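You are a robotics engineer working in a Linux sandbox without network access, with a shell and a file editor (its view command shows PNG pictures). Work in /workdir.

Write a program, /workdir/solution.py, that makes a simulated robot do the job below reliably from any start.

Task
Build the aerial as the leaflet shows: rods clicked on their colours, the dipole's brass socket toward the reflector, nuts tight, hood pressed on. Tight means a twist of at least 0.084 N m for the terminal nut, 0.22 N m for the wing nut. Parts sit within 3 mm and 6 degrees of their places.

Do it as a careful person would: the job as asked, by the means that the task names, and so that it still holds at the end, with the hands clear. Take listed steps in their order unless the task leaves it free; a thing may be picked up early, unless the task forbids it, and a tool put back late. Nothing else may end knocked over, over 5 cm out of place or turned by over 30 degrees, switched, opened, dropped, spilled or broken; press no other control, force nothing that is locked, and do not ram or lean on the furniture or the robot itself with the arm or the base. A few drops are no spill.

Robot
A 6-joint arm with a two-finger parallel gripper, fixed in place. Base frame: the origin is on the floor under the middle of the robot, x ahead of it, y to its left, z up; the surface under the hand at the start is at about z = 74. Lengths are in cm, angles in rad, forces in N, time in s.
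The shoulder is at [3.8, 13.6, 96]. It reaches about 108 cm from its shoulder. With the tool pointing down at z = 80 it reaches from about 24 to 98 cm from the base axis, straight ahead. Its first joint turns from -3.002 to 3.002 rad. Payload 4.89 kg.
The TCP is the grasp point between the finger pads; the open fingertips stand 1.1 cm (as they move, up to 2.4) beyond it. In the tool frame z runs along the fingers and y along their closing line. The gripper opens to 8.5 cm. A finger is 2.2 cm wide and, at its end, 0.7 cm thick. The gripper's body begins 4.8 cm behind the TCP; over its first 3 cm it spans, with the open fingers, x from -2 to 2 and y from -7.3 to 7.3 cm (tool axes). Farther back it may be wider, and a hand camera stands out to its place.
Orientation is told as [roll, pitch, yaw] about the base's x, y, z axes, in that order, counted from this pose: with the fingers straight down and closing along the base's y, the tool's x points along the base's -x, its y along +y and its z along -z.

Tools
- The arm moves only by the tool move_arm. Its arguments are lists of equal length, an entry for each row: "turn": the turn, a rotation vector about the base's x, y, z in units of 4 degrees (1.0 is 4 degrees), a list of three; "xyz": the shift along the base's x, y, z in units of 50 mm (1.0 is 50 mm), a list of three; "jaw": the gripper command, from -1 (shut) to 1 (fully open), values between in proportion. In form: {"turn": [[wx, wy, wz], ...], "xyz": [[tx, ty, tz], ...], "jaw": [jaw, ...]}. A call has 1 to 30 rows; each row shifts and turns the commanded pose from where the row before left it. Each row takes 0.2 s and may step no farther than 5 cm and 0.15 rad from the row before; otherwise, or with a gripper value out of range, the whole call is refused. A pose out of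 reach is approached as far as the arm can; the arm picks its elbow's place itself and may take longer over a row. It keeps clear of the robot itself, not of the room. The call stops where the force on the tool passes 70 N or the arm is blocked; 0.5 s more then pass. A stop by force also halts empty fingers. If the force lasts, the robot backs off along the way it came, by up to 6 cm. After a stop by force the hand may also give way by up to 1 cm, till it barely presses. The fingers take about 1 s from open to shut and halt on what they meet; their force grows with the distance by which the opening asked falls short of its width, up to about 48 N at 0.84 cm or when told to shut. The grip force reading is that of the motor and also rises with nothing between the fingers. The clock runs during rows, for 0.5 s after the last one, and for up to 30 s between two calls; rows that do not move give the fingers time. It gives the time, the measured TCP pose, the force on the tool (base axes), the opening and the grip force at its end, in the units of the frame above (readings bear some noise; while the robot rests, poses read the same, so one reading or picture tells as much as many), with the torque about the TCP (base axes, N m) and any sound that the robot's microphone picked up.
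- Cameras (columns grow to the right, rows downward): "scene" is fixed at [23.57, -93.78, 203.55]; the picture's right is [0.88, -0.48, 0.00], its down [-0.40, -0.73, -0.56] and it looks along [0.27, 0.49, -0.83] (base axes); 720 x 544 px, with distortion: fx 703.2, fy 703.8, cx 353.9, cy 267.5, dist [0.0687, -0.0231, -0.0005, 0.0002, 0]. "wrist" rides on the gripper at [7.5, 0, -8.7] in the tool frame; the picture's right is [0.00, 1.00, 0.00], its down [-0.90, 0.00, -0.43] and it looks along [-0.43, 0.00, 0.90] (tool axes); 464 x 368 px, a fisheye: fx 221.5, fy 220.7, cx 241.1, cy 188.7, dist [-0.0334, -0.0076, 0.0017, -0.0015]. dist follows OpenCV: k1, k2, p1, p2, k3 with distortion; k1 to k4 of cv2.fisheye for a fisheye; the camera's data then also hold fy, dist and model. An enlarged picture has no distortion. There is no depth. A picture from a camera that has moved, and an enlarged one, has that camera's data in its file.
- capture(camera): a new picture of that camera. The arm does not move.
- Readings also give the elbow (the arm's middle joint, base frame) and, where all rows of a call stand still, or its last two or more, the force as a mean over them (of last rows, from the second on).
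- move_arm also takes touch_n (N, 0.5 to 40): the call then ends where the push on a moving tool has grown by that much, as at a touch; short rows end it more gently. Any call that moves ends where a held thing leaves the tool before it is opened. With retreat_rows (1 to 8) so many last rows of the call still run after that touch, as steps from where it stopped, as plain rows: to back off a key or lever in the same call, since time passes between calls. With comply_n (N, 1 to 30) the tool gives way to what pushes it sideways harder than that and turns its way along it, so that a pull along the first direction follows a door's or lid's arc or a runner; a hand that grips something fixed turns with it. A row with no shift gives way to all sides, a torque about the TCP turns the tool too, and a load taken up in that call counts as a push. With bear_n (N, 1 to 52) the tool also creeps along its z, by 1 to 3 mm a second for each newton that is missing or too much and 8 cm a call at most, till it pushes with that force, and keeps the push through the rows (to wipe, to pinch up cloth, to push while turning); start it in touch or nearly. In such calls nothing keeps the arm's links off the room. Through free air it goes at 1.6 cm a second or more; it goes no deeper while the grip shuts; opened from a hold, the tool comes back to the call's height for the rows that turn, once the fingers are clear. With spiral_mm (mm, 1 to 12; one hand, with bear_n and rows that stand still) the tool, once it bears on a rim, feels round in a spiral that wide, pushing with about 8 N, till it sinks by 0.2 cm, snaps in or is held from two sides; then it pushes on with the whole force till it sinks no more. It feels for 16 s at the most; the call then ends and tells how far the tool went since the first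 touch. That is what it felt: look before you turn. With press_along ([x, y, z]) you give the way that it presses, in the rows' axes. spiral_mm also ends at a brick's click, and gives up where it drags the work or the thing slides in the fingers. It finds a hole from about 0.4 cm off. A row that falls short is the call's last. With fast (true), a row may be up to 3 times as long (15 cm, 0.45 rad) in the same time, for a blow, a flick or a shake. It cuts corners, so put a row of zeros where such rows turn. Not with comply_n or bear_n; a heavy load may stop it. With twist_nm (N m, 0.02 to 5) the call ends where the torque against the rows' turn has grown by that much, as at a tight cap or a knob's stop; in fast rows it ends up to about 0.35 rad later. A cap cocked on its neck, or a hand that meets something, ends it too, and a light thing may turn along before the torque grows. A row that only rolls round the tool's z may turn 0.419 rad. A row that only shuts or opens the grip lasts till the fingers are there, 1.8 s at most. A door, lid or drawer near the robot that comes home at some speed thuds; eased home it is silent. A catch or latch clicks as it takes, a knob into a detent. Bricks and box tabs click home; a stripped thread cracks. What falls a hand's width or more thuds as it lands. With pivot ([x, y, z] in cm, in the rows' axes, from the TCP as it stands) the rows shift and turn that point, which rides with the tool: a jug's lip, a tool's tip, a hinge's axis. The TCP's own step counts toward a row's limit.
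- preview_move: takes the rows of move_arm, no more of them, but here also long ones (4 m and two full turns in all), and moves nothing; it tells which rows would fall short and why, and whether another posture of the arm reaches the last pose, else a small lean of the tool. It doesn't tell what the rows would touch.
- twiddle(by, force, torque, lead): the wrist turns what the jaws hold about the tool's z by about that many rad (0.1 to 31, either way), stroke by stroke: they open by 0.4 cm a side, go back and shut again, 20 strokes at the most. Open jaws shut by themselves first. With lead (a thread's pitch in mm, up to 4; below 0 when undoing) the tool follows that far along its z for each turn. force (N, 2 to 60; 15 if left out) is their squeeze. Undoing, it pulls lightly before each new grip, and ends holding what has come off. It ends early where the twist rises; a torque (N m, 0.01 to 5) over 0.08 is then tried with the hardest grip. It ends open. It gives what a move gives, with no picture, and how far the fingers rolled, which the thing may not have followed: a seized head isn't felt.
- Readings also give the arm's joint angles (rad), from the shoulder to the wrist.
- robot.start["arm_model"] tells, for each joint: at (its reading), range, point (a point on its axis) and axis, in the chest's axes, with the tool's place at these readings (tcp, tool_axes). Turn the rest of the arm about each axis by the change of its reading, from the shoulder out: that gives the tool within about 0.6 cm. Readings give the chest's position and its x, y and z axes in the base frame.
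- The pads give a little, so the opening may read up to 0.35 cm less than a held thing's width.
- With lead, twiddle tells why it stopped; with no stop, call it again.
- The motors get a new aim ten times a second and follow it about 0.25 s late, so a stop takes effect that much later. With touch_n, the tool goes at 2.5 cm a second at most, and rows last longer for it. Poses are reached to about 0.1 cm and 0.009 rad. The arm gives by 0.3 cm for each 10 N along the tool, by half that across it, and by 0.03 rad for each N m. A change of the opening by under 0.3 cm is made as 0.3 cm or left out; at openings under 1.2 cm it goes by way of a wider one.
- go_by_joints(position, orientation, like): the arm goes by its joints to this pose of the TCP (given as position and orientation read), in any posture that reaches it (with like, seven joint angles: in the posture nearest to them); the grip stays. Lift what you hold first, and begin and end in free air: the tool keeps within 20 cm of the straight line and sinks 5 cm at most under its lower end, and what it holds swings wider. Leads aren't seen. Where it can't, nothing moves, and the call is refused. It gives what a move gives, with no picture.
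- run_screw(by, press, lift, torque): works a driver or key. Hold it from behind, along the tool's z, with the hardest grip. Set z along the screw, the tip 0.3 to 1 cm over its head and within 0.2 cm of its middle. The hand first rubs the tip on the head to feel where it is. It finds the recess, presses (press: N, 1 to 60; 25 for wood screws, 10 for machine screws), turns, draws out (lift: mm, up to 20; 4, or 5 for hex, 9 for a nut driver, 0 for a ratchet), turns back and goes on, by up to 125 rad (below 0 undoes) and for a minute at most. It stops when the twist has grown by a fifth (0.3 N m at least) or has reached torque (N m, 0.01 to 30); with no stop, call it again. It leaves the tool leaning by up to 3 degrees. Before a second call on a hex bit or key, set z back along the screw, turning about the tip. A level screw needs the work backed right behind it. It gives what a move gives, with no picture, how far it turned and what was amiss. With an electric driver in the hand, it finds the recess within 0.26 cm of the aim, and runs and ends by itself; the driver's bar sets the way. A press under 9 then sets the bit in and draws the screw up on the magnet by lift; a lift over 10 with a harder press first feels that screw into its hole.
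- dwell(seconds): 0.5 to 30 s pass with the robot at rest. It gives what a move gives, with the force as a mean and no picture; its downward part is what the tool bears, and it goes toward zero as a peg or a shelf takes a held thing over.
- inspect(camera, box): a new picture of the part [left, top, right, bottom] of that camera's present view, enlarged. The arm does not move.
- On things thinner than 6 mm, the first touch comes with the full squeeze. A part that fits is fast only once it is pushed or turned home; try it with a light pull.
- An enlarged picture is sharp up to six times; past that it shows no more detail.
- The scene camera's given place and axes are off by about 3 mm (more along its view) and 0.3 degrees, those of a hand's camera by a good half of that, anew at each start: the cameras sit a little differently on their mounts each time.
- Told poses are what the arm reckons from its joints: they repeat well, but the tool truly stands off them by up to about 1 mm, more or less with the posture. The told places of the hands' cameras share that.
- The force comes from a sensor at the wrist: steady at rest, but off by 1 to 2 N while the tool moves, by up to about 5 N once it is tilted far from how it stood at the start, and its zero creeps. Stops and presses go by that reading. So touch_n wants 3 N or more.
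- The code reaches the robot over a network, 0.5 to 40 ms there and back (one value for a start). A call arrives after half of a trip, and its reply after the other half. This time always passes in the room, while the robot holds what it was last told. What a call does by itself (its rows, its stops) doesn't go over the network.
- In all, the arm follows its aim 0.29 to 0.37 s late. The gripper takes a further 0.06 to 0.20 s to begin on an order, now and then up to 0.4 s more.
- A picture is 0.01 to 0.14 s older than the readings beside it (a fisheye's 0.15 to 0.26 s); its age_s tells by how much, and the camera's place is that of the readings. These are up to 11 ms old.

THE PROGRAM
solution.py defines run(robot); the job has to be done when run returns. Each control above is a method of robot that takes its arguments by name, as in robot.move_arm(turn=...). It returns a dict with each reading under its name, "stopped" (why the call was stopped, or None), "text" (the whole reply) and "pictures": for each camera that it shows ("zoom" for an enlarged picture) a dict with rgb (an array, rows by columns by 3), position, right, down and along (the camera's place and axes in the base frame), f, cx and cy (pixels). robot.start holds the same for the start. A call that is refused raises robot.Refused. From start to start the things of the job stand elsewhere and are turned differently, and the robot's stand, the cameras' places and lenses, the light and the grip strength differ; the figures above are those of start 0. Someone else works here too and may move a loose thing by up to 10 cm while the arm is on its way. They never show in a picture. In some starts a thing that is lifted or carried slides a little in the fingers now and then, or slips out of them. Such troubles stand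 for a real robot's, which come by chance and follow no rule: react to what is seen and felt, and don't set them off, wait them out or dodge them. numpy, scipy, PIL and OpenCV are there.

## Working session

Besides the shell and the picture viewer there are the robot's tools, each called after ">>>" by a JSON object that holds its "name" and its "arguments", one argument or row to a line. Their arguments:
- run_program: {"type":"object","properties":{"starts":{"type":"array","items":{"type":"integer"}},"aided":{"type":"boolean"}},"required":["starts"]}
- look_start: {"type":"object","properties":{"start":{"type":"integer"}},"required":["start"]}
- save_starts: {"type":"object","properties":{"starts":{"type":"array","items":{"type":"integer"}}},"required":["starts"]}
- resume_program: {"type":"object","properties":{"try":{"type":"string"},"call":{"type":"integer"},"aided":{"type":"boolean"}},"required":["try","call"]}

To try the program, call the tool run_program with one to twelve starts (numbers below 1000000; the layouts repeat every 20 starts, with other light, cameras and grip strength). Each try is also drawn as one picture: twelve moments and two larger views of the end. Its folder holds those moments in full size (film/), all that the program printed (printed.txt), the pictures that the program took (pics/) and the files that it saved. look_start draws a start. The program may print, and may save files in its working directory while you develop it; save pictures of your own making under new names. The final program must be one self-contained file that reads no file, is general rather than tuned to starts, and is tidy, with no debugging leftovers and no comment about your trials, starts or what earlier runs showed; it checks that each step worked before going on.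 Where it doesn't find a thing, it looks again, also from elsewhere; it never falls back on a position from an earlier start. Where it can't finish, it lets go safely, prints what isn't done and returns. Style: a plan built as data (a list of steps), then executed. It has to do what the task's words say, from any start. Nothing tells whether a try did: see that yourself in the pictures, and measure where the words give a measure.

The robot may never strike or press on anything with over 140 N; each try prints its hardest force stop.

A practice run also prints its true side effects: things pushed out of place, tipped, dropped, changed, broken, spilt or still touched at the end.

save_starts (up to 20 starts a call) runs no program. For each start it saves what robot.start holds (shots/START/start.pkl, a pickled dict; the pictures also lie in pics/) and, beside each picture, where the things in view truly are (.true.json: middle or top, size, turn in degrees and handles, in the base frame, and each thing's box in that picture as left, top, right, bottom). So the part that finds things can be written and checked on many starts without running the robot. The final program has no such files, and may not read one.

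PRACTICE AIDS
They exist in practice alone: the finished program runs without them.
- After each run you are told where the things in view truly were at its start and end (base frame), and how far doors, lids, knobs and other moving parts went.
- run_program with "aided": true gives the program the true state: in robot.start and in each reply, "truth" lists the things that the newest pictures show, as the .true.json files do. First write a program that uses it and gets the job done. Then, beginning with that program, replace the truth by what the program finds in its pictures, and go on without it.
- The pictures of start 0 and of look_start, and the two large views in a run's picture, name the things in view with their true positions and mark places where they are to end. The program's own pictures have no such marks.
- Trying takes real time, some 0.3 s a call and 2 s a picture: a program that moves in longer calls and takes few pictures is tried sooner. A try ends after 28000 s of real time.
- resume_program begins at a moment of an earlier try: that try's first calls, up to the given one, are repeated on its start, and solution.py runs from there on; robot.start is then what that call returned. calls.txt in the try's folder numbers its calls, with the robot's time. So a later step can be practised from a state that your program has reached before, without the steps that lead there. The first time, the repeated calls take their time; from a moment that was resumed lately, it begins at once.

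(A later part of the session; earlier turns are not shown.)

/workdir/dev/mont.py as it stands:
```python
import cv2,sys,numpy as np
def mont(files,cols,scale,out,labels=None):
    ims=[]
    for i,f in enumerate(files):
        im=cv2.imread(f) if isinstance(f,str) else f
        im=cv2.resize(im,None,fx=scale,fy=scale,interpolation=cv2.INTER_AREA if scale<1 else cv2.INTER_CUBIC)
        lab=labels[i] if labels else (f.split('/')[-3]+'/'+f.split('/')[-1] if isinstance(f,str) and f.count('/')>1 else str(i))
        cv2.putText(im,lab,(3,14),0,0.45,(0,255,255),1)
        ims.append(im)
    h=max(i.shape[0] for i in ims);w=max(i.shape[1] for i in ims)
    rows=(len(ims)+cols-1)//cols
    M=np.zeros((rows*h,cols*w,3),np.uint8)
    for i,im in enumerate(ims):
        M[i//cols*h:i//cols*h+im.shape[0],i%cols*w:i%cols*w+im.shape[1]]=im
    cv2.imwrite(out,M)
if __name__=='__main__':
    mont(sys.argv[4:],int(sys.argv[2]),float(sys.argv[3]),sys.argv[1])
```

```bash
cd /workdir && cat src/30_arm.py src/40_motion.py
```

```text
# ---------------------------------------------------------------- the arm

FULL_OPENING = 8.53


def fingertip(opening):
    """How far the fingertips stand beyond the TCP at an opening."""
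    return np.sqrt(5.715 ** 2 - (opening / 2 - 0.52) ** 2) - 3.275


class Setback(Exception):
    """Something did not go as planned; the step may be tried anew."""


class Arm:
    """Moves the tool and keeps track of its commanded pose (aim), its measured pose (tool) and its load."""

    def __init__(self, robot, room):
        self.robot, self.room = robot, room
        self.jaw, self.load, self.gripped, self.heard = 1.0, None, 0.0, ""
        self.note(robot.start)
        self.aim, self.trust = self.tool, 4

    def note(self, reply):
        self.reply = reply
        self.tool = pose(reply["position"], Rotation.from_euler("xyz", reply["orientation"]).as_matrix() @ TOOL_DOWN)
        self.opening = reply["opening"]
        self.force = np.array(reply["wrist_force"], float)
        self.torque = np.array(reply["moment"], float)
        self.heard += str(reply.get("heard", ""))

    def rows(self, poses):
        before = np.concatenate([self.aim[None], poses[:-1]])
        turns = rotvec(poses[:, :3, :3] @ np.swapaxes(before[:, :3, :3], 1, 2))
        return dict(turn=(turns / np.radians(4)).tolist(), xyz=((poses - before)[:, :3, 3] / 5).tolist(),
                    jaw=[self.jaw] * len(poses))

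    def move(self, *goals, step=4.5, swing=0.14, rest=0, loaded=False, **options):
        """Goes through the goals in straight lines; tells whether it got to the last."""
        poses = np.concatenate([line(a, b, step, swing) for a, b in zip((self.aim,) + goals, goals)]
                               + [goals[-1][None]] * rest)
        yields = "comply_n" in options or "bear_n" in options
        for first in range(0, len(poses), 30):
            part = poses[first:first + 30]
            self.note(self.robot.move_arm(**self.rows(part), **options))
            if "out of reach" in self.reply["text"]:
                self.back_off(np.concatenate([self.aim[None], part]))
                raise Setback("the arm does not reach there")
            if self.reply["stopped"]:
                self.halted(np.concatenate([self.aim[None], part]), yields)
                return False
            self.aim = part[-1]
        if yields:
            self.aim, self.trust = self.tool, 0
        elif not loaded:
            self.reckon()
        return True

    def travel(self, goal):
        """Goes to a pose by a free way, and comes to rest there."""
        for _ in range(3):
            width = self.opening if self.load else max(self.opening, (self.jaw + 1) * FULL_OPENING / 2)
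            paths = (self.room.route(self.aim, goal, width, self.load, margin) for margin in (2.0, 0.9))
            path = next((path for path in paths if path is not None), None)
            if path is None:
                raise Setback("there is no free way")
            arrived = self.move(*path, step=4.9, swing=0.149, rest=2)
            self.check_load()
            if arrived:
                return
            if not self.load:
                break
        raise Setback("the arm was stopped on its way")

    def check_load(self):
        """Makes sure that what was gripped is still between the fingers."""
        if self.load and self.reply["stopped"]:
            self.dwell()
        if self.load and self.opening < self.gripped - 0.2:
            thing, self.load = self.load.thing, None
            thing.pose = None
            raise Setback("the %s slipped out of the fingers" % thing.name)

    def back_off(self, path):
        """Goes back a little along a path on which the arm has stuck, and shuns that pose from now on."""
        self.room.shunned.append(self.tool)
        self.aim, earlier = self.tool, path[max(stride(path, self.tool).argmin() - 2, 0)]
        self.note(self.robot.move_arm(**self.rows(np.concatenate([line(self.aim, earlier, 4.5, 0.14), earlier[None]]))))
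        self.aim, self.trust = self.tool, 0

    def halted(self, path, yields):
        """After a stop the commanded pose lies on the path, as far along as the tool got."""
        fine = np.concatenate([path[:1]] + [line(a, b, 0.02, 0.004) for a, b in zip(path, path[1:])])
        off = np.linalg.norm((fine - self.tool)[:, :3] * [5, 5, 5, 1], axis=(1, 2))
        on_path = not yields and off.min() < 0.25
        self.aim, self.trust = (fine[off.argmin()], min(self.trust, 3)) if on_path else (self.tool, 0)

    def reckon(self):
        """In free air the tool stands at its aim on average, so each arrival corrects the aim a little."""
        distance, angle = gap(self.aim, self.tool)
        self.trust = 0 if distance > 0.25 or angle > 0.03 else self.trust
        share = max(1 / (self.trust + 1), 0.12)
        turn = rot(share * rotvec(self.tool[:3, :3] @ self.aim[:3, :3].T))
        self.aim = pose((self.aim + share * (self.tool - self.aim))[:3, 3], turn @ self.aim[:3, :3])
        self.trust += 1

    def set_jaws(self, opening, rows=2):
        self.jaw = float(np.clip(2 * opening / FULL_OPENING - 1, -1, 1))
        self.move(self.aim, rest=rows - 1, loaded=True)
        return self.opening

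    def spread(self):
        """Has the fingers open wide during the next move, after rising to where there is room for that."""
        lifts = shifted(self.aim, np.array([0, 2, 4, 7, 11])[:, None] * Z)
        roomy = np.argmax(self.room.hand_gap(lifts, FULL_OPENING) > 1.0) if self.jaw < 1 else 0
        if roomy:
            self.travel(lifts[roomy])
        self.jaw = 1.0

    def dwell(self, seconds=0.5):
        self.note(self.robot.dwell(seconds=seconds))

    def roll(self):
        """The reading of the arm's last joint."""
        return self.room.linkage.solve(self.aim)[0][5]

    def roll_by(self, angle, swing=0.41, **options):
        """Turns the tool about its own z, which drives a nut in if the angle is above zero."""
        return self.move(*(self.aim @ pose(axes=rot(share * angle * Z)) for share in (0.5, 1)), swing=swing, **options)


# ---------------------------------------------------------------- kinematics and free paths

class Linkage:
    """The arm's links, measured from the arm model of the start."""

    def __init__(self, start):
        model = start["arm_model"]
        points, axes = np.array(model["point"]) + start["chest position"], np.array(model["axis"])
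        side = axes[1]
        self.base = points[0]
        self.upper, self.fore = (np.linalg.norm(np.cross(points[i] - points[j], side)) for i, j in ((3, 1), (4, 3)))
        self.offsets = (points[[1, 3, 5]] - self.base) @ side
        self.wrist = abs((points[6] - points[4]) @ axes[5])
        self.hand = (np.array(model["tcp"]) - model["point"][5]) @ axes[6]
        self.limits = np.array(model["range"])[[0, 1, 3, 4, 5, 6]]

    def solve(self, T):
        """For tool poses: joint angles, how far they keep from their limits, and the places of shoulder, elbow and wrists."""
        z = T[..., :3, 2]
        centre = T[..., :3, 3] - self.hand * z
        d = centre - self.base
        q1 = np.arctan2(d[..., 1], d[..., 0]) - np.arcsin(np.clip(self.offsets[2] / np.hypot(d[..., 0], d[..., 1]), -1, 1))
        out = np.stack([np.cos(q1), np.sin(q1), 0 * q1], -1)
        side = np.cross(Z, out)
        link = unit(np.cross(z, side))
        inner = centre - self.wrist * link
        r, h = np.sum((inner - self.base) * out, -1), inner[..., 2] - self.base[2]
        bend = np.arccos(np.clip((r * r + h * h - self.upper ** 2 - self.fore ** 2) / (2 * self.upper * self.fore), -1, 1))
        q2 = np.arctan2(r, h) - np.arctan2(self.fore * np.sin(bend), self.upper + self.fore * np.cos(bend))
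        dip = np.arctan2(-link[..., 2], np.sum(link * out, -1))
        x = T[..., :3, 0]
        q = np.stack([q1, q2, bend, q2 + bend - dip, np.arccos(np.clip(np.sum(z * side, -1), -1, 1)),
                      np.arctan2(-np.sum(x * np.cross(z, link), -1), -np.sum(x * link, -1))], -1)
        slack = np.minimum(np.minimum(q - self.limits[:, 0], self.limits[:, 1] - q).min(-1), np.sin(q[..., 4]) - 0.18)
        elbow = self.base + self.upper * (np.sin(q2)[..., None] * out + np.cos(q2)[..., None] * Z)
        places = [self.base + self.offsets[0] * side, elbow + self.offsets[0] * side, elbow + self.offsets[1] * side,
                  inner + (self.offsets[1] - self.offsets[2]) * side, inner, centre]
        return q, np.minimum(slack, (r - 8) / 24), np.stack(places, -2)

    def sweep(self, A, B):
        """Poses from A to B that swing round the base, with the last joint going the way that its range allows."""
        ends = np.array([A, B])
        q = self.solve(ends)[0]
        d = ends[:, :3, 3] - self.base
        keys = np.c_[np.arctan2(d[:, 1], d[:, 0]), np.hypot(d[:, 0], d[:, 1]), d[:, 2],
                     q[:, 0], q[:, 1] + q[:, 2] - q[:, 3], q[:, 4:]]
        change = np.abs(keys[1] - keys[0])
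        n = int(np.ceil(max(np.linalg.norm(change[:3] * [keys[:, 1].max(), 1, 1]) / 4.2,
                            np.linalg.norm([keys[1, 3] - keys[0, 3] - keys[1, 6] + keys[0, 6], *change[4:6]]) / 0.125, 1)))
        azimuth, radius, height, q1, dip, q5, q6 = np.linspace(keys[0], keys[1], n + 1).T[..., None]
        axes = rot(q1 * Z) @ rot(dip * Y) @ rot((np.pi / 2 - q5) * X) @ TOOL_DOWN @ rot(q6 * Z)
        path = pose(self.base + np.c_[radius * np.cos(azimuth), radius * np.sin(azimuth), height], axes)
        path[-1] = B
        return path[1:]

    def straightened(self, T):
        """T with the hand swung about the wrist into the plane of the arm."""
        q, _, places = self.solve(T)
        return turned(T, (q[4] - np.pi / 2) * unit(places[5] - places[4]), places[5])

    def drawn_in(self, T):
        inward = (self.base - T[:3, 3]) * [1, 1, 0]
        return shifted(T, unit(inward) * max(np.linalg.norm(inward) - 45, 0))

    def balls(self, places):
        """Centres of balls of radius ARM_RADIUS that cover the links."""
        link = unit(places[..., 5, :] - places[..., 4, :])
        joins = [(1, 2, 0.0), (1, 2, 1.0), (0, 1, 0.6), (4, 5, 0.0), (4, 5, 0.5), (4, 5, 1.0), (3, 4, -0.15), (3, 4, 0.5)]
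        joins += [(2, 3, share) for share in np.linspace(0.15, 1, 8)]
        centres = [places[..., a, :] * (1 - share) + places[..., b, :] * share for a, b, share in joins]
        return np.stack(centres + [places[..., 4, :] - 2 * link], -2)

    def own_gap(self, tools, balls):
        """The least gap of the hand to the links, and of both to the plate that the arm stands on and the mast beside it."""
        hand = carry(tools, [CAMERA, (0, 0, 0), (0, 5, -6), (0, -5, -6), (0, 0, -13)])
        apart = np.linalg.norm(balls[..., None, :, :] - hand[..., None, :], axis=-1) - ARM_RADIUS
        apart[..., 1:, 3:8] = apart[..., 1:, -1] = np.inf
        beyond = np.abs(np.concatenate([balls[..., 3:, :], hand], -2)) - [18, 18, self.base[2] - 16]
        plate = np.linalg.norm(np.maximum(beyond, 0), axis=-1).min(-1) - ARM_RADIUS - 1.5
        column = np.linalg.norm((hand - self.base)[..., :2], axis=-1).min(-1) - 20
        mast = (np.linalg.norm(balls[..., :2] - MAST, axis=-1) - np.interp(balls[..., 2], (133, 137), (8.3, 11))).min(-1)
        links = np.minimum(apart[..., 0, :].min(-1) - 2.9, apart[..., 1:, :].min((-1, -2)) - 4.7)
        return np.minimum.reduce([2.5 * links, 2.5 * mast, plate, column])


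ARM_RADIUS = 5.6
CAMERA = (8.2, 0, -10.15)
MAST = (-8.0, -19.0)


def hand_balls(opening):
    """Rows of place and radius, in the tool's frame, of points and balls that cover the hand."""
    tip, y = fingertip(opening), opening / 2
    knee = np.array([5.5 + 0.13 * y, -6.3 - 0.55 * y])
    side = [(x, y + dy, tip - dz, 0) for x in np.linspace(-1.1, 1.1, 5) for dy in (0, 0.7) for dz in (0, 0.5, 1, 1.6, 2.3, 3, 3.8)]
    side += [(x, y + 0.9, tip - dz, 0.4) for x in both(0.4) for dz in (1.05, 1.8, 2.6, 3.4)]
    side += [(x, y + dy, tip - dz, 0.75) for x in both(0.7) for dy, dz in ((0.8, 4.5), (1.7, 4.7), (2.5, 5.1))]
    side += [(x, *p, 0.85) for x in both(0.6) for p in np.linspace((y + 2.5, tip - 5.1), knee, 5)[1:]]
    side += [(x, *p, 0.8) for x in both(1.2) for p in np.linspace((y + 0.8, tip - 4.5), (1.3, -7.7), 5)[1:]]
    side += [(0, 2.3, -8.3, 2.0), (0, 1.2, -6.8, 2.0), (-4.2, 1.2, -9.2, 1.35), (-4.2, 1.2, -11.2, 1.35)]
    middle = [(0, 0, z, 4.2) for z in (-13.5, -17, -20.5)] + [(*(2.9 * n[:2]), -10.8, 1.0) for n in ring(1, 9, 12)]
    middle += [(*CAMERA, 2.15), (5.3, 0, -11.4, 1.0)]
    return np.concatenate([side, np.array(side) * [1, -1, 1, 1], middle])


class Thing:
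    """A thing on the bench: its kind, its pose (None while unknown) and whether it is built in."""

    def __init__(self, name, kind=None):
        self.name, self.kind = name, kind or name
        self.shape = SHAPES[self.kind]
        self.pose, self.built = None, False
        self.missed = []

    def guesses(self):
        return [] if self.pose is None else [self.pose]

    def lose(self):
        """Notes that the thing is not to be found where it was thought to be."""
        self.missed.append(self.middle())
        self.pose = None

    def possible(self, places):
        """Which places are not among those where a close look found nothing."""
        return np.all([np.linalg.norm(places - miss, axis=-1) > 3 for miss in self.missed] + [np.ones(len(places))], 0)

    def middle(self):
        return at(self.pose, self.shape.middle)

    def distance(self, points, within, T=None):
        """Distances of points from the thing, cut off at within."""
        local = carry(inv(self.pose if T is None else T), points)
        within = np.broadcast_to(np.asarray(within, float), len(local))
        near = np.flatnonzero(np.maximum.reduce([*np.maximum(self.shape.low - local, local - self.shape.high).T]) < within)
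        result = within.copy()
        for first in range(0, len(near), 4000):
            some = near[first:first + 4000]
            result[some] = np.minimum(self.shape.distances(local[some]).min(0), within[some])
        return result


Load = namedtuple("Load", "thing hold")


class Room:
    """The things on the bench, the room that they leave for the arm, and the tool poses at which it has been stuck."""

    FAR = 3.0

    def __init__(self, linkage, things):
        self.linkage, self.things = linkage, things
        self.bench, self.shunned = Thing("bench"), []

    def others(self, *skip):
        return [t for t in self.things.values() if t.pose is not None and t not in skip]

    def inland(self, points):
        """How far inside the bench's outline points lie."""
        return (BENCH_HALF - np.abs(carry(inv(self.bench.pose), points)[..., :2])).min(-1)

    def may_hold(self, thing, points):
        """Where a thing's middle may be: over the bench, clear of the leaflet, and high only if it is on the aerial."""
        leaflet, fit = self.things["leaflet"], self.inland(points) > -2
        if leaflet.pose is not None:
            fit &= (np.abs(carry(inv(leaflet.pose), points)[..., :2]) > leaflet.shape.high[:2] + 1.0).any(-1)
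        if thing.name in SEATS and self.things["jig"].pose is not None:
            fit &= (points[..., 2] < BENCH_Z + 5) | (self.off_site(points) < 0)
        return fit

    def seat_of(self, part):
        return self.things["jig"].pose @ pose(SEATS[part.name])

    def off_site(self, points):
        """How far points lie outside the part of the bench that the finished aerial covers."""
        x, y, _ = np.moveaxis(carry(inv(self.things["jig"].pose), points), -1, 0)
        return np.maximum(np.abs(x - 10) - 21, np.abs(y) - (10.5 - 0.13 * x))

    def clearance(self, points, radii=0.0, skip=(), bench=True):
        """The least gap, for each set of balls, to the bench, the things on it and the walls round it."""
        flat = points.reshape(-1, 3)
        radii = np.broadcast_to(radii, points.shape[:-1]).ravel()
        gaps = np.minimum(flat[:, 2] - BENCH_Z - radii, self.FAR) if bench else np.full(len(flat), self.FAR)
        reach = radii.max() + self.FAR
        low, high = np.array([(column.min() - reach, column.max() + reach) for column in flat.T]).T
        for thing in self.others(*skip):
            corners = carry(thing.pose, thing.shape.hull)
            if (corners.min(0) < high).all() and (corners.max(0) > low).all():
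                gaps = np.minimum(gaps, thing.distance(flat, radii + self.FAR) - radii)
        along, back, _ = carry(inv(self.bench.pose), flat).T
        gaps = np.minimum(gaps, np.minimum(BENCH_HALF[0] + 5 - np.abs(along), BENCH_HALF[1] - back) - radii)
        return gaps.reshape(points.shape[:-1]).min(-1)

    def hand_gap(self, tools, opening, skip=(), bench=True):
        balls = hand_balls(opening)
        return self.clearance(carry(tools, balls[:, :3]), balls[:, 3], skip, bench)

    def arm_gap(self, tools):
        """The links' least gap to the room and to the robot itself; it shrinks, too, toward what is out of reach."""
        _, slack, places = self.linkage.solve(tools)
        balls = self.linkage.balls(places)
        gaps = [14 * slack - 0.3, self.linkage.own_gap(tools, balls), self.clearance(balls, ARM_RADIUS)]
        return np.minimum.reduce(gaps + [0.3 * stride(tools, T) for T in self.shunned])

    def gap(self, tools, opening, load=None):
        """The least gap of arm, hand and load at each tool pose."""
        skip = (load.thing,) if load else ()
        gaps = np.minimum(self.arm_gap(tools), self.hand_gap(tools, opening, skip))
        if load:
            gaps = np.minimum(gaps, self.clearance(carry(tools @ load.hold, load.thing.shape.outline), 0.0, skip))
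        return gaps

    def passable(self, path, opening, load, margin):
        """Whether a path keeps the margin; near its ends it may be as tight as they are."""
        fine = np.concatenate([path[:1]] + [line(a, b, 1.2, 0.1) for a, b in zip(path, path[1:])])
        slack = self.linkage.solve(fine)[1]
        if slack.min() < min(slack[0] - 0.01, 0.08):
            return False
        gaps = self.gap(fine, opening, load)
        level = shifted(fine, -fine[:, 2:3, 3] * Z)
        run = np.r_[0, np.cumsum(stride(level[1:], level[:-1]))]
        first, last = np.minimum(gaps[[0, -1]] - 0.15, 0.25)
        return bool((gaps >= np.minimum(margin, np.minimum(first + 0.3 * run, last + 0.3 * (run[-1] - run))))[1:].all())

    def raised(self, T, height, opening, load):
        """T lifted till hand and load are that high above the bench, and drawn in or out where the reach ends."""
        balls = hand_balls(opening)
        lowest = (carry(T, balls[:, :3])[:, 2] - balls[:, 3]).min()
        if load:
            lowest = min(lowest, carry(T @ load.hold, load.thing.shape.hull)[:, 2].min())
        inward = unit((self.linkage.base - T[:3, 3]) * [1, 1, 0])
        tries = shifted(T, max(BENCH_Z + height - lowest, 0) * Z + np.array([0, 2, -2, 4, -4, 7, -7, 11, 16, 22])[:, None] * inward)
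        return tries[np.argmax(np.minimum(self.arm_gap(tries), 2.1))]

    def route(self, A, B, opening, load=None, margin=2.0):
        """A free path from A to B, as low and direct as may be; None if there is none."""
        straight, inner = self.linkage.straightened, self.linkage.drawn_in
        for height, *detours in ((0,), (5,), (11,), (16,), (16, straight), (16, inner), (22, straight, inner), (30,), (30, inner)):
            stops = [self.raised(T, height, opening, load) for T in (A, B)]
            for i, detour in enumerate(detours):
                stops[i + 1:i + 1] = [self.raised(detour(T), height, opening, load) for T in stops[i:i + 2]]
            legs = [line(A, stops[0], 4.2, 1)] if gap(A, stops[0])[0] > 0.01 else []
            legs += [self.linkage.sweep(a, b) for a, b in zip(stops, stops[1:])]
            legs += [line(stops[-1], B, 4.2, 1)] if gap(stops[-1], B)[0] > 0.01 else []
            path = np.concatenate([A[None]] + legs)
            if self.passable(path, opening, load, margin):
                return path[1:]
        return None
```

```bash
cd /workdir && cat dev/s_wing2.py dev/offs.py dev/picks.py dev/t56.py; cat dev/lib.py | head -80; timeout 100 python3 dev/offs.py 2>&1 | tail -40
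```

```text
def script(B):
    arm,P,t=B.arm,B.planner,B.things['wing nut']
    arm.note(ROBOT.start); arm.aim=arm.tool; arm.trust=0; arm.jaw=1.0; arm.load=None; ROBOT.n=233
    t.pose=laid(t.shape,np.array([55.1,18.0,0]),rests_of('wing nut')[2])
    tool=arm.tool
    for op in (8.53,4,2.5):
        arm.set_jaws(op,6); out=[]
        for yaw in (-.6,0,.6):
            arm.travel(shifted(turned(tool,yaw*Z,tool[:3,3]),(5*yaw,0,5))); out.append(B.eyes.off_centre())
        say('op',op,f2(out,3))
    B.eyes.correction=shifted(B.eyes.correction,-np.median(out)*Y)
    LAND=landings_of('wing nut').copy()
    for l in (5,5,5,5,3,3,3,3,3,3):
      try:
        if l==3: landings_of('wing nut')[3:5]=rot(np.array([1.57,-1.57])[:,None]*X)
        B.eyes.locate(t); say('lies',f2(t.pose[2,:3]))
        m=P.to_bench(t,4); P.misses.clear(); P.dead_ends.clear()
        say('w',m.width,'lean %d/%d to tilt %d'%(lean(m.way_in[1]),lean(m.target@inv(m.hold)),tilt_of(m.target)))
        B.hands.pick(t,m); say('  held',arm.opening)
        B.hands.put_down(P.best_spot(*P.spots(t,l+int(t.pose[2,1]<0)),arm.load,m.width,arm.aim) if l==5 or m.width==3.7 else shifted(t.pose,0*Z))
      except Setback: pass
    B.eyes.locate(t); say('lies',f2(t.pose[2,:3]))
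import sys,re,numpy as np
for run in sys.argv[1:]:
    try: L=open(run+'/log.txt').read()
    except: continue
    y=np.array([float(m.group(1)) for m in re.finditer(r'in_hand .* near \[\S+ (\S+) \S+\]',L)])
    e=np.array([[float(v) for v in m.groups()] for m in re.finditer(r'study .* True .* ERR \[(\S+) (\S+) (\S+)\]',L)])
    if len(y)>3: print(run[5:],len(y),'y median %.2f mad %.2f'%(np.median(y),np.median(np.abs(y-np.median(y)))),'study err',np.median(e,0).round(2) if len(e) else '')
# outcomes of picks in logs: picks.py pattern runs...
import sys,re,glob,collections
pat=sys.argv[1]; C=collections.defaultdict(list)
for run in sys.argv[2:]:
    try: L=open(run+'/log.txt').read().split('\n')
    except: continue
    tilt=None
    for i,l in enumerate(L):
        m=re.search(r'study .* tilt (\d+) lift',l)
        if m: tilt=int(m.group(1))
        m=re.search(r'pick (.*) w(\S+) lean (\d+)/(\d+).* tilt (\d+)',l)
        if m and re.search(pat,m.group(1)):
            nxt=[x for x in L[i+1:i+8] if 'gripped' in x or 'SETBACK' in x or 'DROPPING' in x]
            r='ok' if nxt and 'gripped' in nxt[0] else 'close' if nxt and 'did not close' in nxt[0] else 'met' if nxt and 'met something' in nxt[0] else 'slip0' if nxt and 'slipped' in nxt[0] else 'other'
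            if r=='ok' and len(nxt)>1 and 'slipped' in nxt[1]: r='slip'
            k=m.group(1); k='rod' if 'rod' in k else 'nut' if k in('first nut','second nut') else k
            C[k,m.group(2),round(tilt/30)*30,round(int(m.group(3))/15)*15].append((r,run[-3:].strip('t')))
for k in sorted(C):
    c=collections.Counter(r for r,_ in C[k]); print(k,dict(c),sorted({n for r,n in C[k] if r!='ok'}))
# rival rests of the reflector in recorded studies
exec(open('/workdir/dev/lib.py').read())
np.set_printoptions(precision=2,suppress=True,floatmode='fixed',sign=' ')
for run in sys.argv[1:]:
    EV=[e for e in events(run) if e['what']=='study' and e['name']=='reflector' and len(e['files'])==6 and None not in e['files'] and e['after']['reflector'] is not None]
    for e in EV[:int(os.environ.get('N',9))]:
        E,TH,V=stage(e,'after'); t=TH['reflector']; tr=true_of(e,t,t.pose); views=V[1::2]+V[::2]; S=E.search(t,views); T0=t.pose
        yaw=np.arctan2(-T0[0,1],T0[1,1]); out=[]
        for rest in rests_of('reflector'):
            P=laid(t.shape,t.middle()+np.linspace(-1.6,1.6,33)[:,None]*(rot(yaw*Z)@X),np.tile(rot(yaw*Z)@rest,(33,1,1)))
            T=P[S.score(P).argmax()]; T,sh=fit_edges(t.shape,T,views,E.known(t),FLUSH)
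            out.append('%3d: sc %.2f q %.2f e %.2f'%(tilt_of(T),S.score(T[None])[0],S.quality(T)[0],sh))
        print(run[-3:],e['n'],'true',tr and tr['tilt'],'got %d'%tilt_of(T0),' | '.join(out),flush=True)
import os; os.environ["OMP_NUM_THREADS"]=os.environ["OPENBLAS_NUM_THREADS"]="1"
import glob,pickle,json,time,sys,os
sys.path.insert(0,'/workdir/dev')
exec(''.join(open(f).read()+'\n\n' for f in sorted(glob.glob('/workdir/src/*.py'))))
from mont import mont
import meas
def loadset(run):
    d=pickle.load(open(run+'/meta.pkl','rb')); F=sorted(glob.glob(run+'/pics/*zoom.png'),key=lambda f:int(os.path.basename(f).split('_')[0]))
    d['views']=[View(meas.load(f),m['tool'],m['opening']) for f,m in zip(F,d['meta'])]
    for v,m in zip(d['views'],d['meta']): v.tag=m['tag']
    px=np.concatenate([v.small.reshape(-1,3)[::7] for v in d['views'] if v.tag=='survey' or v.tag[0]=='wide']).astype(float)
    L=np.log(px+4); a=L[:,1]-L[:,0]; b=L[:,1]-L[:,2]; m=(a>.22)&(b>-.02)&(a+2*b>.4)&(a<.7)
    d['gains']=BENCH_GREEN/np.median(px[m],0)
    for v in d['views']: v.adjust(pose(),d['gains'])
    return d
def draw(v,things,scale=1,known=()):
    im=cv2.resize(v.rgb[...,::-1].copy(),None,fx=scale,fy=scale,interpolation=cv2.INTER_CUBIC)
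    im=(255*(im/255.)**.75).astype(np.uint8)
    for t in things:
        if t.pose is None: continue
        dep=v.expect([k for k in list(things)+list(known) if k is not t and k.pose is not None])[0].ravel()
        P,n,w=contour(t.shape,t.pose,v,dep)
        for p,ww in zip(v.project(P)[0],w): cv2.circle(im,tuple(int(x) for x in (p+.5)*scale-.5+.5),1 if scale>1 else 0,(255,0,255) if ww>.3 else (255,255,0),-1)
    return im
NAMES={'reflector bar':'reflector','balun board':'balun','wing nut':'wing nut','folded dipole':'dipole','terminal nut':'nut','weather hood':'hood','narrow board':'board','short batten':'short batten','long batten':'long batten','leaflet':'leaflet'}
def kind_of(t):
    if t['name']=='director rod': return {round(l,1):c+' rod' for c,l in ROD_LENGTHS.items()}[t['size'][1]]
    return NAMES.get(t['name'])
def tilt_of(T): return np.degrees(np.arccos(np.clip(T[2,2],-1,1)))
ORDER=['jig','leaflet','board','long batten','short batten','dipole']+[c+' rod' for c in ROD_LENGTHS]+['reflector','hood','balun','nut','nut','wing nut']
def surveyed(run,quiet=True):
    d=loadset(run); V=[v for v in d['views'] if v.tag=='survey']; n=int(run.split('start')[1])%20
    B=Thing('bench'); B.pose=bench_in([pickle.load(open(f'/workdir/shots/{n}/start.pkl','rb'))['pictures']['scene']]+[v.picture for v in V])
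    dice=np.random.default_rng(0); known=[B]
    allowed=lambda P:(BENCH_HALF-np.abs(carry(inv(B.pose),P)[...,:2])).min(-1)>0
    for k in ORDER:
        t0=time.time(); th=Thing(k); S=Search(th,V,known,dice); T=S.run(allowed)
        if T is None: print(k,'none'); continue
        th.pose=T; q=S.quality(T); known.append(th)
        tr=sorted([t for t in d['truth'] if kind_of(t)==k],key=lambda t:np.linalg.norm(t['centre']-th.middle())); th.truth=tr[0] if tr else None
        bad=tr and (np.linalg.norm(th.middle()-tr[0]['centre'])>.7+(k=='leaflet') or abs(tilt_of(T)-tr[0]['tilt'])>15)
        if bad or not quiet: print('%-13s q %.2f seen %.1f tilt %3.0f lift %.1f t %.1f'%(k,*q,tilt_of(T),lowest(th.shape,T),time.time()-t0),(th.middle()-tr[0]['centre']).round(1) if tr else th.middle().round(1),tr[0]['tilt'] if tr else '')
    d['known']=known; return d
def fitted(run):
    d=loadset(run); f=pickle.load(open(run+'/fit.pkl','rb')); d['known']=[]; d['C']=f['C']
    for k,T,tr in f['known']:
        th=Thing(k); th.pose=T; th.truth=tr; d['known'].append(th)
    for v in d['views']: v.adjust(f['C'],d['gains'])
    return d
def asmeas(v): return dict(position=v.eye,right=v.camera[:3,0],down=v.camera[:3,1],along=v.camera[:3,2],f=v.f,cx=v.centre[0],cy=v.centre[1],bgr=v.rgb[...,::-1].copy())
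def closeups(d,name,which='tight',k=0):
    i=[i for i,t in enumerate(d['parts']) if kind_of(t)==name][k]
    return [v for v in d['views'] if v.tag==(which,i)],d['parts'][i]
def load2(run):
    d=pickle.load(open(run+'/meta2.pkl','rb')); F=sorted(glob.glob(run+'/pics/*zoom.png'),key=lambda f:int(os.path.basename(f).split('_')[0]))
    d['views']=[View(meas.load(f),m['tool'],m['opening']) for f,m in zip(F,d['meta'])]
    for v,m in zip(d['views'],d['meta']): v.tag=m['tag']; v.adjust(d['C'],d['gains'])
    d['B']=Thing('bench'); d['B'].pose=d['bench']; d['things']={}
    for n,T in d['poses'].items():
        th=Thing(n,'nut' if n.startswith('nut') else n); th.pose=T; d['things'][n]=th
    return d
def truth_of(d,th,T=None):
    T=th.pose if T is None else T
    tr=[t for t in d['truth'] if kind_of(t)==th.kind]
    if not tr or T is None: return None
    return min(tr,key=lambda t:np.linalg.norm(t['centre']-at(T,th.shape.middle)))
def offline_eyes(d):
    room=Room(None,{n:Thing(n,'nut' if n.startswith('nut') else n) for n in d['poses']}); room.bench.pose=d['bench']
    E=Eyes.__new__(Eyes); E.room=room; E.dice=np.random.default_rng(1); E.gains=d['gains']; E.correction=d['C']; return E
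def offline_room(run):
    d=pickle.load(open(run+'/meta2.pkl','rb')); G=pickle.load(open(run+'/gt.pkl','rb'))
    st=pickle.load(open('/workdir/shots/%d/start.pkl'%(int(run.split('start')[1])%20),'rb'))
    N={'nut 1':'first nut','nut 2':'second nut'}
    room=Room(Linkage(st),{N.get(n,n):Thing(N.get(n,n),'nut' if n in N else n) for n in G}); room.bench.pose=d['bench']
    for n,T in G.items(): room.things[N.get(n,n)].pose=T
    return room
def lean(T): return np.degrees(np.arccos(-T[2,2].clip(-1,1)))
def state_room(path):
    import zlib,base64
    d=pickle.loads(zlib.decompress(base64.b64decode(open(path).read()))); T={n:Thing(n,t['kind']) for n,t in d['th'].items()}
```

```bash
cd /workdir && timeout 100 python3 dev/offs.py runs/04[0-9]_start* runs/050_* 2>&1 | tail -60; grep -n "op " runs/053_start105/printed.txt | head; tail -40 runs/053_start105/printed.txt; sed -n 80,140p dev/lib.py
```

```text
042_start71 23 y median -0.03 mad 0.02 study err [-0.07 -0.01  0.  ]
042_start72 22 y median 0.00 mad 0.03 study err [0.12 0.03 0.01]
042_start73 24 y median -0.03 mad 0.06 study err [-0.08  0.04  0.01]
042_start75 21 y median 0.12 mad 0.03 study err [-0.08  0.12  0.  ]
042_start76 17 y median -0.04 mad 0.03 study err [ 0.03 -0.08  0.  ]
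044_start74 25 y median -0.07 mad 0.02 study err [ 0.05 -0.08  0.  ]
044_start77 22 y median 0.00 mad 0.02 study err [0.13 0.08 0.01]
044_start78 24 y median -0.02 mad 0.04 study err [-0.12 -0.01  0.01]
044_start79 23 y median -0.08 mad 0.03 study err [-0.08 -0.05  0.01]
044_start80 22 y median 0.03 mad 0.03 study err [-0.04  0.07  0.01]
045_start76 19 y median -0.05 mad 0.02 study err [-0.01 -0.06  0.  ]
045_start81 16 y median 0.07 mad 0.02 study err [-0.03  0.11  0.  ]
045_start84 5 y median -0.04 mad 0.01 study err [0.   0.16 0.  ]
045_start86 20 y median 0.06 mad 0.02 study err [0.02 0.1  0.02]
045_start88 22 y median -0.08 mad 0.02 study err [-0.01 -0.11  0.01]
045_start89 25 y median 0.06 mad 0.04 study err [-0.08  0.1   0.  ]
045_start90 23 y median -0.02 mad 0.02 study err [ 0.03 -0.03  0.  ]
045_start96 22 y median 0.04 mad 0.02 study err 
050_start101 28 y median 0.00 mad 0.03 study err [-0.07 -0.13  0.01]
050_start102 23 y median -0.07 mad 0.02 study err [-0.02 -0.03  0.01]
050_start104 31 y median -0.03 mad 0.02 study err [ 0.12 -0.06  0.01]
050_start105 27 y median 0.08 mad 0.04 study err [0.   0.15 0.  ]
1: 240 op 8.53 [0.101 0.100 0.072]
2: 247 op 4 [0.103 0.107 0.066]
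3: 254 op 2.5 [0.140 0.087 0.061]
21: 377 SETBACK the fingers did not close on the wing nut as they should op [4.65, 2.75, 4.65, 4.65]
27: 415 SETBACK the fingers did not close on the wing nut as they should op [4.65, 2.67, 4.65, 4.65]
33: 452 SETBACK the fingers did not close on the wing nut as they should op [4.65, 2.75, 4.67, 4.67]
 240 op 8.53 [0.101 0.100 0.072]
 247 op 4 [0.103 0.107 0.066]
 254 op 2.5 [0.140 0.087 0.061]
 263 lies [-0.00 -0.87 -0.50]
 263 w 3.7 lean 54/36 to tilt 28
 269   held 3.73
 285 lies [0.00 0.87 -0.50]
 285 w 3.7 lean 55/36 to tilt 28
 291   held 3.73
 306 lies [0.00 0.87 -0.50]
 306 w 3.7 lean 55/36 to tilt 28
 312   held 3.73
 327 lies [0.00 0.87 -0.50]
 327 w 3.7 lean 54/36 to tilt 28
 333   held 3.73
 348 lies [-0.00 -0.87 -0.50]
 348 w 3.7 lean 55/36 to tilt 28
 354   held 3.73
 370 lies [-0.29 0.96 -0.00]
 370 w 3.64 lean 0/62 to tilt 28
 377 SETBACK the fingers did not close on the wing nut as they should op [4.65, 2.75, 4.65, 4.65]
 386 lies [-0.00 -0.87 -0.50]
 386 w 3.7 lean 54/36 to tilt 28
 392   held 3.73
 408 lies [0.29 -0.96 -0.00]
 408 w 3.64 lean 0/62 to tilt 28
 415 SETBACK the fingers did not close on the wing nut as they should op [4.65, 2.67, 4.65, 4.65]
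 424 lies [0.29 -0.96 -0.00]
 424 w 3.64 lean 50/14 to tilt 28
 430   held 3.65
 445 lies [-0.29 0.96 0.00]
 445 w 3.64 lean 0/62 to tilt 28
 452 SETBACK the fingers did not close on the wing nut as they should op [4.65, 2.75, 4.67, 4.67]
 470 lies [-0.29 -0.96 0.00]
    d=pickle.loads(zlib.decompress(base64.b64decode(open(path).read()))); T={n:Thing(n,t['kind']) for n,t in d['th'].items()}
    for n,t in d['th'].items(): T[n].__dict__.update({k:v for k,v in t.items() if k!='shape'})
    L=Linkage(pickle.load(open('/workdir/shots/0/start.pkl','rb'))); room=Room(L,T); room.bench.pose=d['bench']; return room
def zooms(run):
    F=sorted(glob.glob(run+'/pics/*zoom.png'),key=lambda f:int(f.split('/')[-1].split('_')[0]))
    return dict(zip([int(l.split()[0]) for l in open(run+'/calls.txt') if l.split()[-1]=='inspect'][-len(F):],F))
def state_of(path):
    import zlib,base64
    return pickle.loads(zlib.decompress(base64.b64decode(open(path).read())))
def replay(run,state):
    """offline Eyes of a saved state, and a function that gives the views of a range of calls"""
    d=state_of(run+'/state_%s.txt'%state if '/' not in state else state); room=state_room(run+'/state_%s.txt'%state if '/' not in state else state)
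    E=Eyes.__new__(Eyes); E.__dict__.update(d['e'],room=room); D=zooms(run)
    def views(a,b=None,opening=8.53):
        out=[]
        for n in D:
            if a<=n<=(b or a):
                p=meas.load(D[n]); v=View(p,camera_of(p)@inv(E.mount),opening); v.adjust(E.correction,E.gains); v.n=n; out.append(v)
        return out
    return E,room.things,views
def show(ims,cols=3,out='/workdir/tmp/m1.png'):
    while len(ims)%cols: ims=ims+[0*ims[0]]
    cv2.imwrite(out,np.vstack([np.hstack(ims[i:i+cols]) for i in range(0,len(ims),cols)]))
def events(run):
    out=[]
    with open(run+'/events.pkl','rb') as f:
        while True:
            try: out.append(pickle.load(f))
            except EOFError: break
    D=zooms(run)
    for e in out: e['files']=[D.get(n) for n,_,_ in e['shots']]; e['n']=e['shots'][0][0] if e['shots'] else -1; e['run']=run
    return out
LINK=Linkage(pickle.load(open('/workdir/shots/0/start.pkl','rb')))
def stage(e,when='poses'):
    """offline eyes, things and views of a recorded event"""
    TH={n:Thing(n,'nut' if n in('first nut','second nut') else n) for n in e[when]}
    for n,t in TH.items(): t.pose=e[when][n]; t.built=n in e['built']
    room=Room(LINK,TH); room.bench.pose=e['bench']
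    E=Eyes.__new__(Eyes); E.room=room; E.dice=np.random.default_rng(1); E.gains=e['gains']; E.correction=e['C']; V=[]
    for f,(n,tool,op) in zip(e['files'],e['shots']):
        v=View(meas.load(f),tool,op); v.adjust(e['C'],e['gains']); v.n=n; V.append(v)
    return E,TH,V
def true_of(e,t,T):
    c=[x for x in e['truth'] if 'size' in x and kind_of(x)==t.kind]
    return min(c,key=lambda x:np.linalg.norm(at(T,t.shape.middle)-x['centre'])) if c else None
```

```bash
cd /workdir && N=4 timeout 550 python3 dev/t56.py runs/050_start103 runs/050_start101 runs/050_start102 runs/050_start104 runs/050_start105 runs/050_start107 2>&1 | tail -40; ls -d runs/04[2-9]* | tr '\n' ' '; grep -h "study reflector" runs/04[2-9]*/log.txt | awk '{print $NF}' | sort | uniq -c
```

```text
103 140 true 0 got 0   0: sc 2.56 q 0.81 e 0.77 |  89: sc 1.11 q 0.90 e 0.30 |  89: sc 0.93 q 0.80 e 0.30 | 179: sc 2.28 q 0.84 e 0.28
103 177 true 90 got 0   0: sc 0.68 q 0.26 e 0.45 |  89: sc 1.05 q 0.88 e 0.71 |  89: sc 0.89 q 0.79 e 0.64 | 179: sc 0.75 q 0.40 e 0.28
103 193 true 90 got 0   0: sc 0.92 q 0.33 e 0.46 |  89: sc 0.85 q 0.78 e 0.71 |  89: sc 0.75 q 0.72 e 0.67 | 179: sc 0.61 q 0.36 e 0.28
103 209 true 90 got 7   0: sc 0.72 q 0.27 e 0.42 |  89: sc 0.42 q 0.49 e 0.66 |  89: sc 0.53 q 0.56 e 0.74 | 179: sc 0.52 q 0.33 e 0.31
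101 100 true 0 got 0   0: sc 2.66 q 0.87 e 0.81 |  89: sc 0.98 q 0.88 e 0.32 |  89: sc 1.00 q 0.88 e 0.30 | 179: sc 2.03 q 0.82 e 0.35
101 121 true 0 got 0   0: sc 2.74 q 0.86 e 0.81 |  89: sc 1.02 q 0.86 e 0.34 |  89: sc 1.02 q 0.86 e 0.34 | 179: sc 1.75 q 0.68 e 0.41
101 158 true 0 got 0   0: sc 2.72 q 0.86 e 0.73 |  89: sc 1.04 q 0.86 e 0.37 |  89: sc 1.03 q 0.86 e 0.30 | 179: sc 1.72 q 0.67 e 0.22
102 137 true 0 got 0   0: sc 3.00 q 0.87 e 0.74 |  90: sc 1.05 q 0.85 e 0.37 |  89: sc 1.13 q 0.88 e 0.30 | 179: sc 2.19 q 0.75 e 0.35
104 143 true 0 got 0   0: sc 3.24 q 0.91 e 0.71 |  90: sc 1.15 q 0.90 e 0.34 |  89: sc 1.20 q 0.92 e 0.29 | 179: sc 2.41 q 0.80 e 0.34
104 181 true 0 got 0   0: sc 3.22 q 0.91 e 0.72 |  89: sc 1.15 q 0.90 e 0.30 |  89: sc 1.17 q 0.92 e 0.28 | 179: sc 2.28 q 0.79 e 0.32
105 93 true 0 got 0   0: sc 1.60 q 0.66 e 0.38 |  89: sc 0.41 q 0.55 e 0.23 |  90: sc 0.50 q 0.62 e 0.18 | 179: sc 0.65 q 0.40 e 0.22
107 137 true 0 got 1   0: sc 2.01 q 0.78 e 0.33 |  90: sc 0.60 q 0.68 e 0.17 |  89: sc 0.67 q 0.71 e 0.19 | 179: sc 1.25 q 0.60 e 0.23
runs/042_start71 runs/042_start72 runs/042_start73 runs/042_start74 runs/042_start75 runs/042_start76 runs/043_start0 runs/043_start76 runs/044_start74 runs/044_start76 runs/044_start77 runs/044_start78 runs/044_start79 runs/044_start80 runs/045_start76 runs/045_start81 runs/045_start82 runs/045_start83 runs/045_start84 runs/045_start85 runs/045_start86 runs/045_start87 runs/045_start88 runs/045_start89 runs/045_start90 runs/045_start96      14 -0.00
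     14 -0.01
      1 -0.02
      4 0.00
     17 0/0
      1 1/0
      1 10/10
      2 8/8
```

```bash
cd /workdir && sed -n '/^SHAPES/,$p' src/20_shapes.py; grep -n "def clip\|def rod\|def cheeks" -A8 src/20_shapes.py | head -50
```

```text
SHAPES = {
    "bench": Shape([box("bench", *map(both, BENCH_HALF - 1.2), (-0.02, 0))], spacing=3.0),
    "pad": Shape([box("black", both(1.1), both(0.36), (-1.85, -0.1))], spacing=0.3),
    "jig": jig_shape(),
    "long batten": batten_shape(20.5),
    "short batten": batten_shape(11.0),
    "board": Shape([box("wood", both(13.5), both(2.8), (0, 0.8), 0.05)], spacing=1.0),
    "leaflet": Shape([box("paper", both(21.0), both(0.15), (0, 29.7), frame=pose((0, -9.6, 0), rot(-0.47 * X))),
                      box("paper", both(21.0), (-9.6, 9.6), (0, 0.2))], spacing=3.0),
    "reflector": Shape([box("metal", both(0.9), both(12.0), (0, 0.8), 0.06)] + saddle("metal", 1.8),
                       [rim((0, 0, 0.8), 0.38)], spacing=0.7),
    "wing nut": Shape([tube("metal", (0, 0, 0), (0, 0, 0.8), 0.69)]
                      + [box("metal", both(0.57), both(0.18), both(0.6), 0.06, pose((s * 1.13, 0, 0.96), rot(s * 0.22 * Y)))
                         for s in both(1)], [rim((0, 0, 0.8), 0.31)], spacing=0.25),
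    "dipole": dipole_shape(),
    "balun": Shape([box("circuit", both(1.2), both(2.9), (0, 0.16)), box("core", both(0.9), both(0.65), (0.16, 1.3), 0.25)],
                   [rim((0, y, 0.16), 0.28) for y in both(2.1)], spacing=0.4),
    "nut": Shape([tube("brass", (0, 0, 0), (0, 0, 1.7), 0.645)], [rim((0, 0, 1.7), 0.21)], spacing=0.25),
    "hood": Shape([box("grey", both(2.1), both(3.7), (0, 2.9), 0.03)], spacing=0.7),
    **{colour + " rod": rod_shape(colour, length) for colour, length in ROD_LENGTHS.items()},
}


SEATS = {"reflector": (STUD_X, 0, BOOM_TOP), "wing nut": (STUD_X, 0, 6.8), "dipole": (0, 0, BOOM_TOP), "balun": (0, 0, 8.0),
         "first nut": (0, -2.1, 8.16), "second nut": (0, 2.1, 8.16), "hood": (0, 0, 7.6),
         **{colour + " rod": (STATIONS[colour], 0, BOOM_TOP) for colour in ROD_LENGTHS}}
164:def rod_shape(colour, length):
165-    ends = [tube(c, (0, s * a, 1.2), (0, s * b, 1.2), r) for s in both(1)
166-            for c, a, b, r in (("metal", 1.25, length / 2 - 0.5, 0.3), (colour, length / 2 - 0.5, length / 2, 0.36))]
167-    return Shape([box(colour, both(1.0), both(1.26), (0, 1.8), 0.15)] + saddle(colour, 2.0) + ends, spacing=0.45)
168-
169-
170-def dipole_shape():
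171-    bend = [(1.5 * np.cos(a), 9.05 + 1.5 * np.sin(a)) for a in np.linspace(0, np.pi, 7)]
172-    path = [(1.5, 3.7)] + bend + [(-1.5, 3.7)]
```

```bash
cd /workdir && grep -v "^ *[0-9]* *move_arm" runs/050_start107/log.txt | cut -c1-170 | tail -50; cat dev/t45.py dev/t55.py
```

```text
  90   gripped 2.56
  90 DROPPING red rod near [26 43 88] lean 23
  91 SETBACK the red rod slipped out of the fingers op [3.49, 2.56, 2.56, 1.6]
 100 study yellow rod True [54.7 44.8 75.0] tilt 89 lift 0.00 ERR [-0.15 0.03 0.01] tilt 90/90
 100 pick yellow rod w2.52 lean 49/40 hold [-1.08 0.00 2.17] out [-0.0 0.0 3.0] to [23.2 45.8 75.2] tilt 0
 106   gripped 2.56
 108   in_hand yellow rod near [-0.08 0.08 -0.00][-0.0 -0.0 0.0] 0.61 far [-0.01 0.08 -0.12][-0.0 0.1 -0.0] 0.76 ERR [0.03 0.05 -0.11] tilt 0/0
 122 study blue rod True [37.1 36.2 75.0] tilt 89 lift 0.00 ERR [-0.16 0.05 0.01] tilt 90/90
 122 pick blue rod w2.52 lean 44/45 hold [-1.10 0.00 2.35] out [0.0 0.0 3.0] to [10.5 50.1 75.2] tilt 0
 128   gripped 2.56
 130   in_hand blue rod near [-0.16 0.12 -0.00][-0.0 0.1 0.0] 0.65 far [-0.07 0.12 -0.13][-0.0 1.4 0.0] 0.86 ERR [0.03 0.12 -0.12] tilt 0/0
 135 === done True make_room reflector t 188.0 cpu 40
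 144 study reflector True [60.3 21.8 75.6] tilt 1 lift 0.60 ERR [-0.17 0.08 0.01] tilt 1/0
 144 pick reflector w1.80 lean 1/0 hold [2.52 0.00 2.53] out [1.4 -2.3 1.0] to [44.7 41.8 80.0] tilt 0
 150   gripped 1.81
 152   in_hand reflector near [-0.05 0.09 -0.00][0.0 0.0 0.0] 0.64 far [-0.07 0.10 0.01][0.0 0.0 0.0] 0.63 ERR [-0.11 0.02 0.04] tilt 0/1
 154   brought reflector [0.03 -0.08 0.06]
 157 === done True lay_on reflector t 226.0 cpu 46
 166 study wing nut True [93.9 -4.4 74.7] tilt 90 lift -0.00 ERR [-0.16 0.17 -0.04] tilt 90/90
 166 pick wing nut w3.70 lean 10/51 hold [-0.19 -0.00 1.91] out [0.0 0.0 3.0] to [59.7 5.5 74.3] tilt 28
 172   gripped 3.72
 172 DROPPING wing nut near [88 -2 81] lean 9
 173 SETBACK the wing nut slipped out of the fingers op [4.72, 3.72, 3.72, 2.83]
 200 identify missing []
 210 study wing nut True [87.6 -6.7 74.7] tilt 85 lift 0.00 ERR [-0.08 0.09 0.05] tilt 86/86
 225 study wing nut True [88.8 -9.5 74.7] tilt 86 lift 0.00 ERR [-0.06 0.10 0.04] tilt 87/86
 225 pick wing nut w3.64 lean 36/23 hold [0.23 -0.00 2.18] out [0.0 -0.0 3.0] to [59.7 5.5 74.3] tilt 28
 230 SETBACK the fingers met something on their way to the wing nut op [4.6, None, 4.6, 4.6]
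 239 study wing nut True [88.8 -9.5 74.7] tilt 85 lift 0.00 ERR [-0.07 0.09 0.05] tilt 86/86
 239 pick wing nut w3.64 lean 3/57 hold [-0.50 -0.00 1.68] out [0.0 0.0 3.0] to [57.5 7.4 74.3] tilt 28
 244 SETBACK the fingers met something on their way to the wing nut op [4.6, None, 4.6, 4.6]
 253 study wing nut True [88.8 -9.5 74.8] tilt 86 lift 0.00 ERR [-0.05 0.07 0.05] tilt 87/86
 253 pick wing nut w3.64 lean 51/34 hold [-0.28 -0.00 2.35] out [0.0 0.0 3.0] to [59.3 5.6 74.0] tilt 0
 258 SETBACK the fingers met something on their way to the wing nut op [4.6, None, 4.6, 4.6]
 267 study wing nut True [88.8 -9.5 74.8] tilt 85 lift 0.00 ERR [-0.07 0.08 0.05] tilt 85/85
 267 pick wing nut w3.64 lean 30/28 hold [-0.20 -0.00 2.12] out [0.0 0.0 3.0] to [58.9 5.7 74.3] tilt 28
 274 SETBACK the fingers did not close on the wing nut as they should op [4.6, 2.73, 4.6, 4.6]
 283 study wing nut True [89.6 -10.1 74.8] tilt 83 lift 0.00 ERR [-0.09 0.11 0.07] tilt 84/85
 298 study wing nut True [91.4 -12.6 74.7] tilt 86 lift 0.00 ERR [-0.14 0.09 0.04] tilt 86/86
 298 pick wing nut w3.64 lean 51/34 hold [0.28 0.00 2.35] out [-0.0 -0.0 3.0] to [59.3 5.6 74.0] tilt 0
 303 SETBACK the fingers met something on their way to the wing nut op [4.6, None, 4.6, 4.6]
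 312 study wing nut True [91.4 -12.6 74.8] tilt 83 lift 0.00 ERR [-0.18 0.09 0.07] tilt 84/84
 312 pick wing nut w3.64 lean 29/28 hold [0.20 0.00 2.12] out [0.0 0.0 3.0] to [59.7 5.5 74.3] tilt 28
 319 SETBACK the fingers did not close on the wing nut as they should op [4.6, 2.73, 4.6, 4.6]
 328 study wing nut True [91.9 -13.1 74.8] tilt 83 lift 0.00 ERR [-0.16 0.09 0.08] tilt 83/83
 343 study wing nut True [94.3 -14.9 74.8] tilt 83 lift 0.00 ERR [-0.11 0.14 0.07] tilt 84/84
 343 pick wing nut w3.64 lean 33/23 hold [-0.23 0.00 2.18] out [-0.0 0.0 3.0] to [58.9 5.7 74.3] tilt 28
 350 SETBACK the fingers did not close on the wing nut as they should op [4.6, 2.73, 4.6, 4.6]
 350 === done False screw_on wing nut t 484.5 cpu 67
 350 FAILED screw_on wing nut
# every stable rest of every kind, alone in the open: how many moves till it can go to its seat
exec(open('/workdir/dev/lib.py').read())
np.set_printoptions(precision=2,suppress=True,linewidth=200)
room=state_room('runs/042_start74/state_03.txt')
for n,t in room.things.items():
    if n not in('jig','leaflet'): t.pose=None
dice=np.random.default_rng(0)
for name in sys.argv[1:]:
    t=room.things[name]; sh=t.shape; pts=np.concatenate([sh.hull,sh.skin[:,:3]]); H=ConvexHull(pts); com=sh.skin[:,:3].mean(0)
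    ups=[]
    for s,eq in zip(H.simplices,H.equations):
        n=eq[:3]; foot=com-n*(n@com+eq[3]); A=pts[s]; w=np.linalg.lstsq(np.r_[A.T,np.ones((1,3))],np.r_[foot,1],rcond=None)[0]
        u=-n; key=np.array([abs(u[0]),abs(u[1]),u[2]])
        if (w>-.05).all() and not any(np.linalg.norm(key-k)<.06 for k in ups): ups.append(key)
    if name=='wing nut': ups+=[np.array([np.sin(a),np.cos(a),0]) for a in (0,.08,.15,.22,.29)]
    for u in ups:
        res=[]
        for place in ([80,5,0],[45,5,0],[95,20,0]):
            t.pose=laid(sh,np.array(place,float),rot(dice.uniform(-3,3)*Z)@rot(swing_onto(u,Z) if u[2]>-.9999 else np.pi*X)); P=Planner(room); s=''
            for k in range(5):
                if P.to_seat(t,room.seat_of(t),k>1) is not None: s+='S'; break
                m=P.to_bench(t,FAIR_COST+.5*k)
                if m is None: s+='X'; break
                s+='%d>'%tilt_of(m.target); rest=max(rests_of(t.kind),key=lambda a:a[2]@m.target[2,:3]); t.pose=laid(sh,at(m.target,sh.middle),rot(swing_onto(m.target[:3,:3]@rest[2],Z))@m.target[:3,:3])
            res.append(s)
        print(name,'up',u,'tilt %d'%np.degrees(np.arccos(u[2])),res,flush=True)
    t.pose=None
# reflector (or others) from overturned rests in real cluttered rooms: sequence of moves
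exec(open('/workdir/dev/lib.py').read())
np.set_printoptions(precision=1,suppress=True,linewidth=200)
name=sys.argv[1]
for run in sys.argv[2:]:
    room=state_room(run+'/state_01.txt'); t=room.things[name]; sh=t.shape; T0=t.pose; res=[]
    for r in range(1,len(rests_of(t.kind))):
        yaw=np.arctan2(-T0[0,1],T0[1,1])
        t.pose=laid(sh,at(T0,sh.middle),rot(yaw*Z)@rests_of(t.kind)[r],lowest(sh,T0)); P=Planner(room); s='%d:'%tilt_of(t.pose); t0=time.time()
        for k in range(6):
            m=P.to_seat(t,room.seat_of(t),k>1 or (t.kind=='reflector' and t.pose[2,2]<.5))
            if m is not None: s+='S(%d/%d)'%(lean(m.way_in[1]),lean(m.target@inv(m.hold))); break
            m=P.to_bench(t,FAIR_COST+.5*k)
            if m is None: s+='X'; break
            s+='%d@%d>'%(tilt_of(m.target),np.linalg.norm(m.target[:2,3]-[6,0])); rest=max(rests_of(t.kind),key=lambda a:a[2]@m.target[2,:3]); t.pose=laid(sh,at(m.target,sh.middle),rot(swing_onto(m.target[:3,:3]@rest[2],Z))@m.target[:3,:3])
        res.append(s+' %ds'%(time.time()-t0))
    print(run[-2:],res,flush=True)
```

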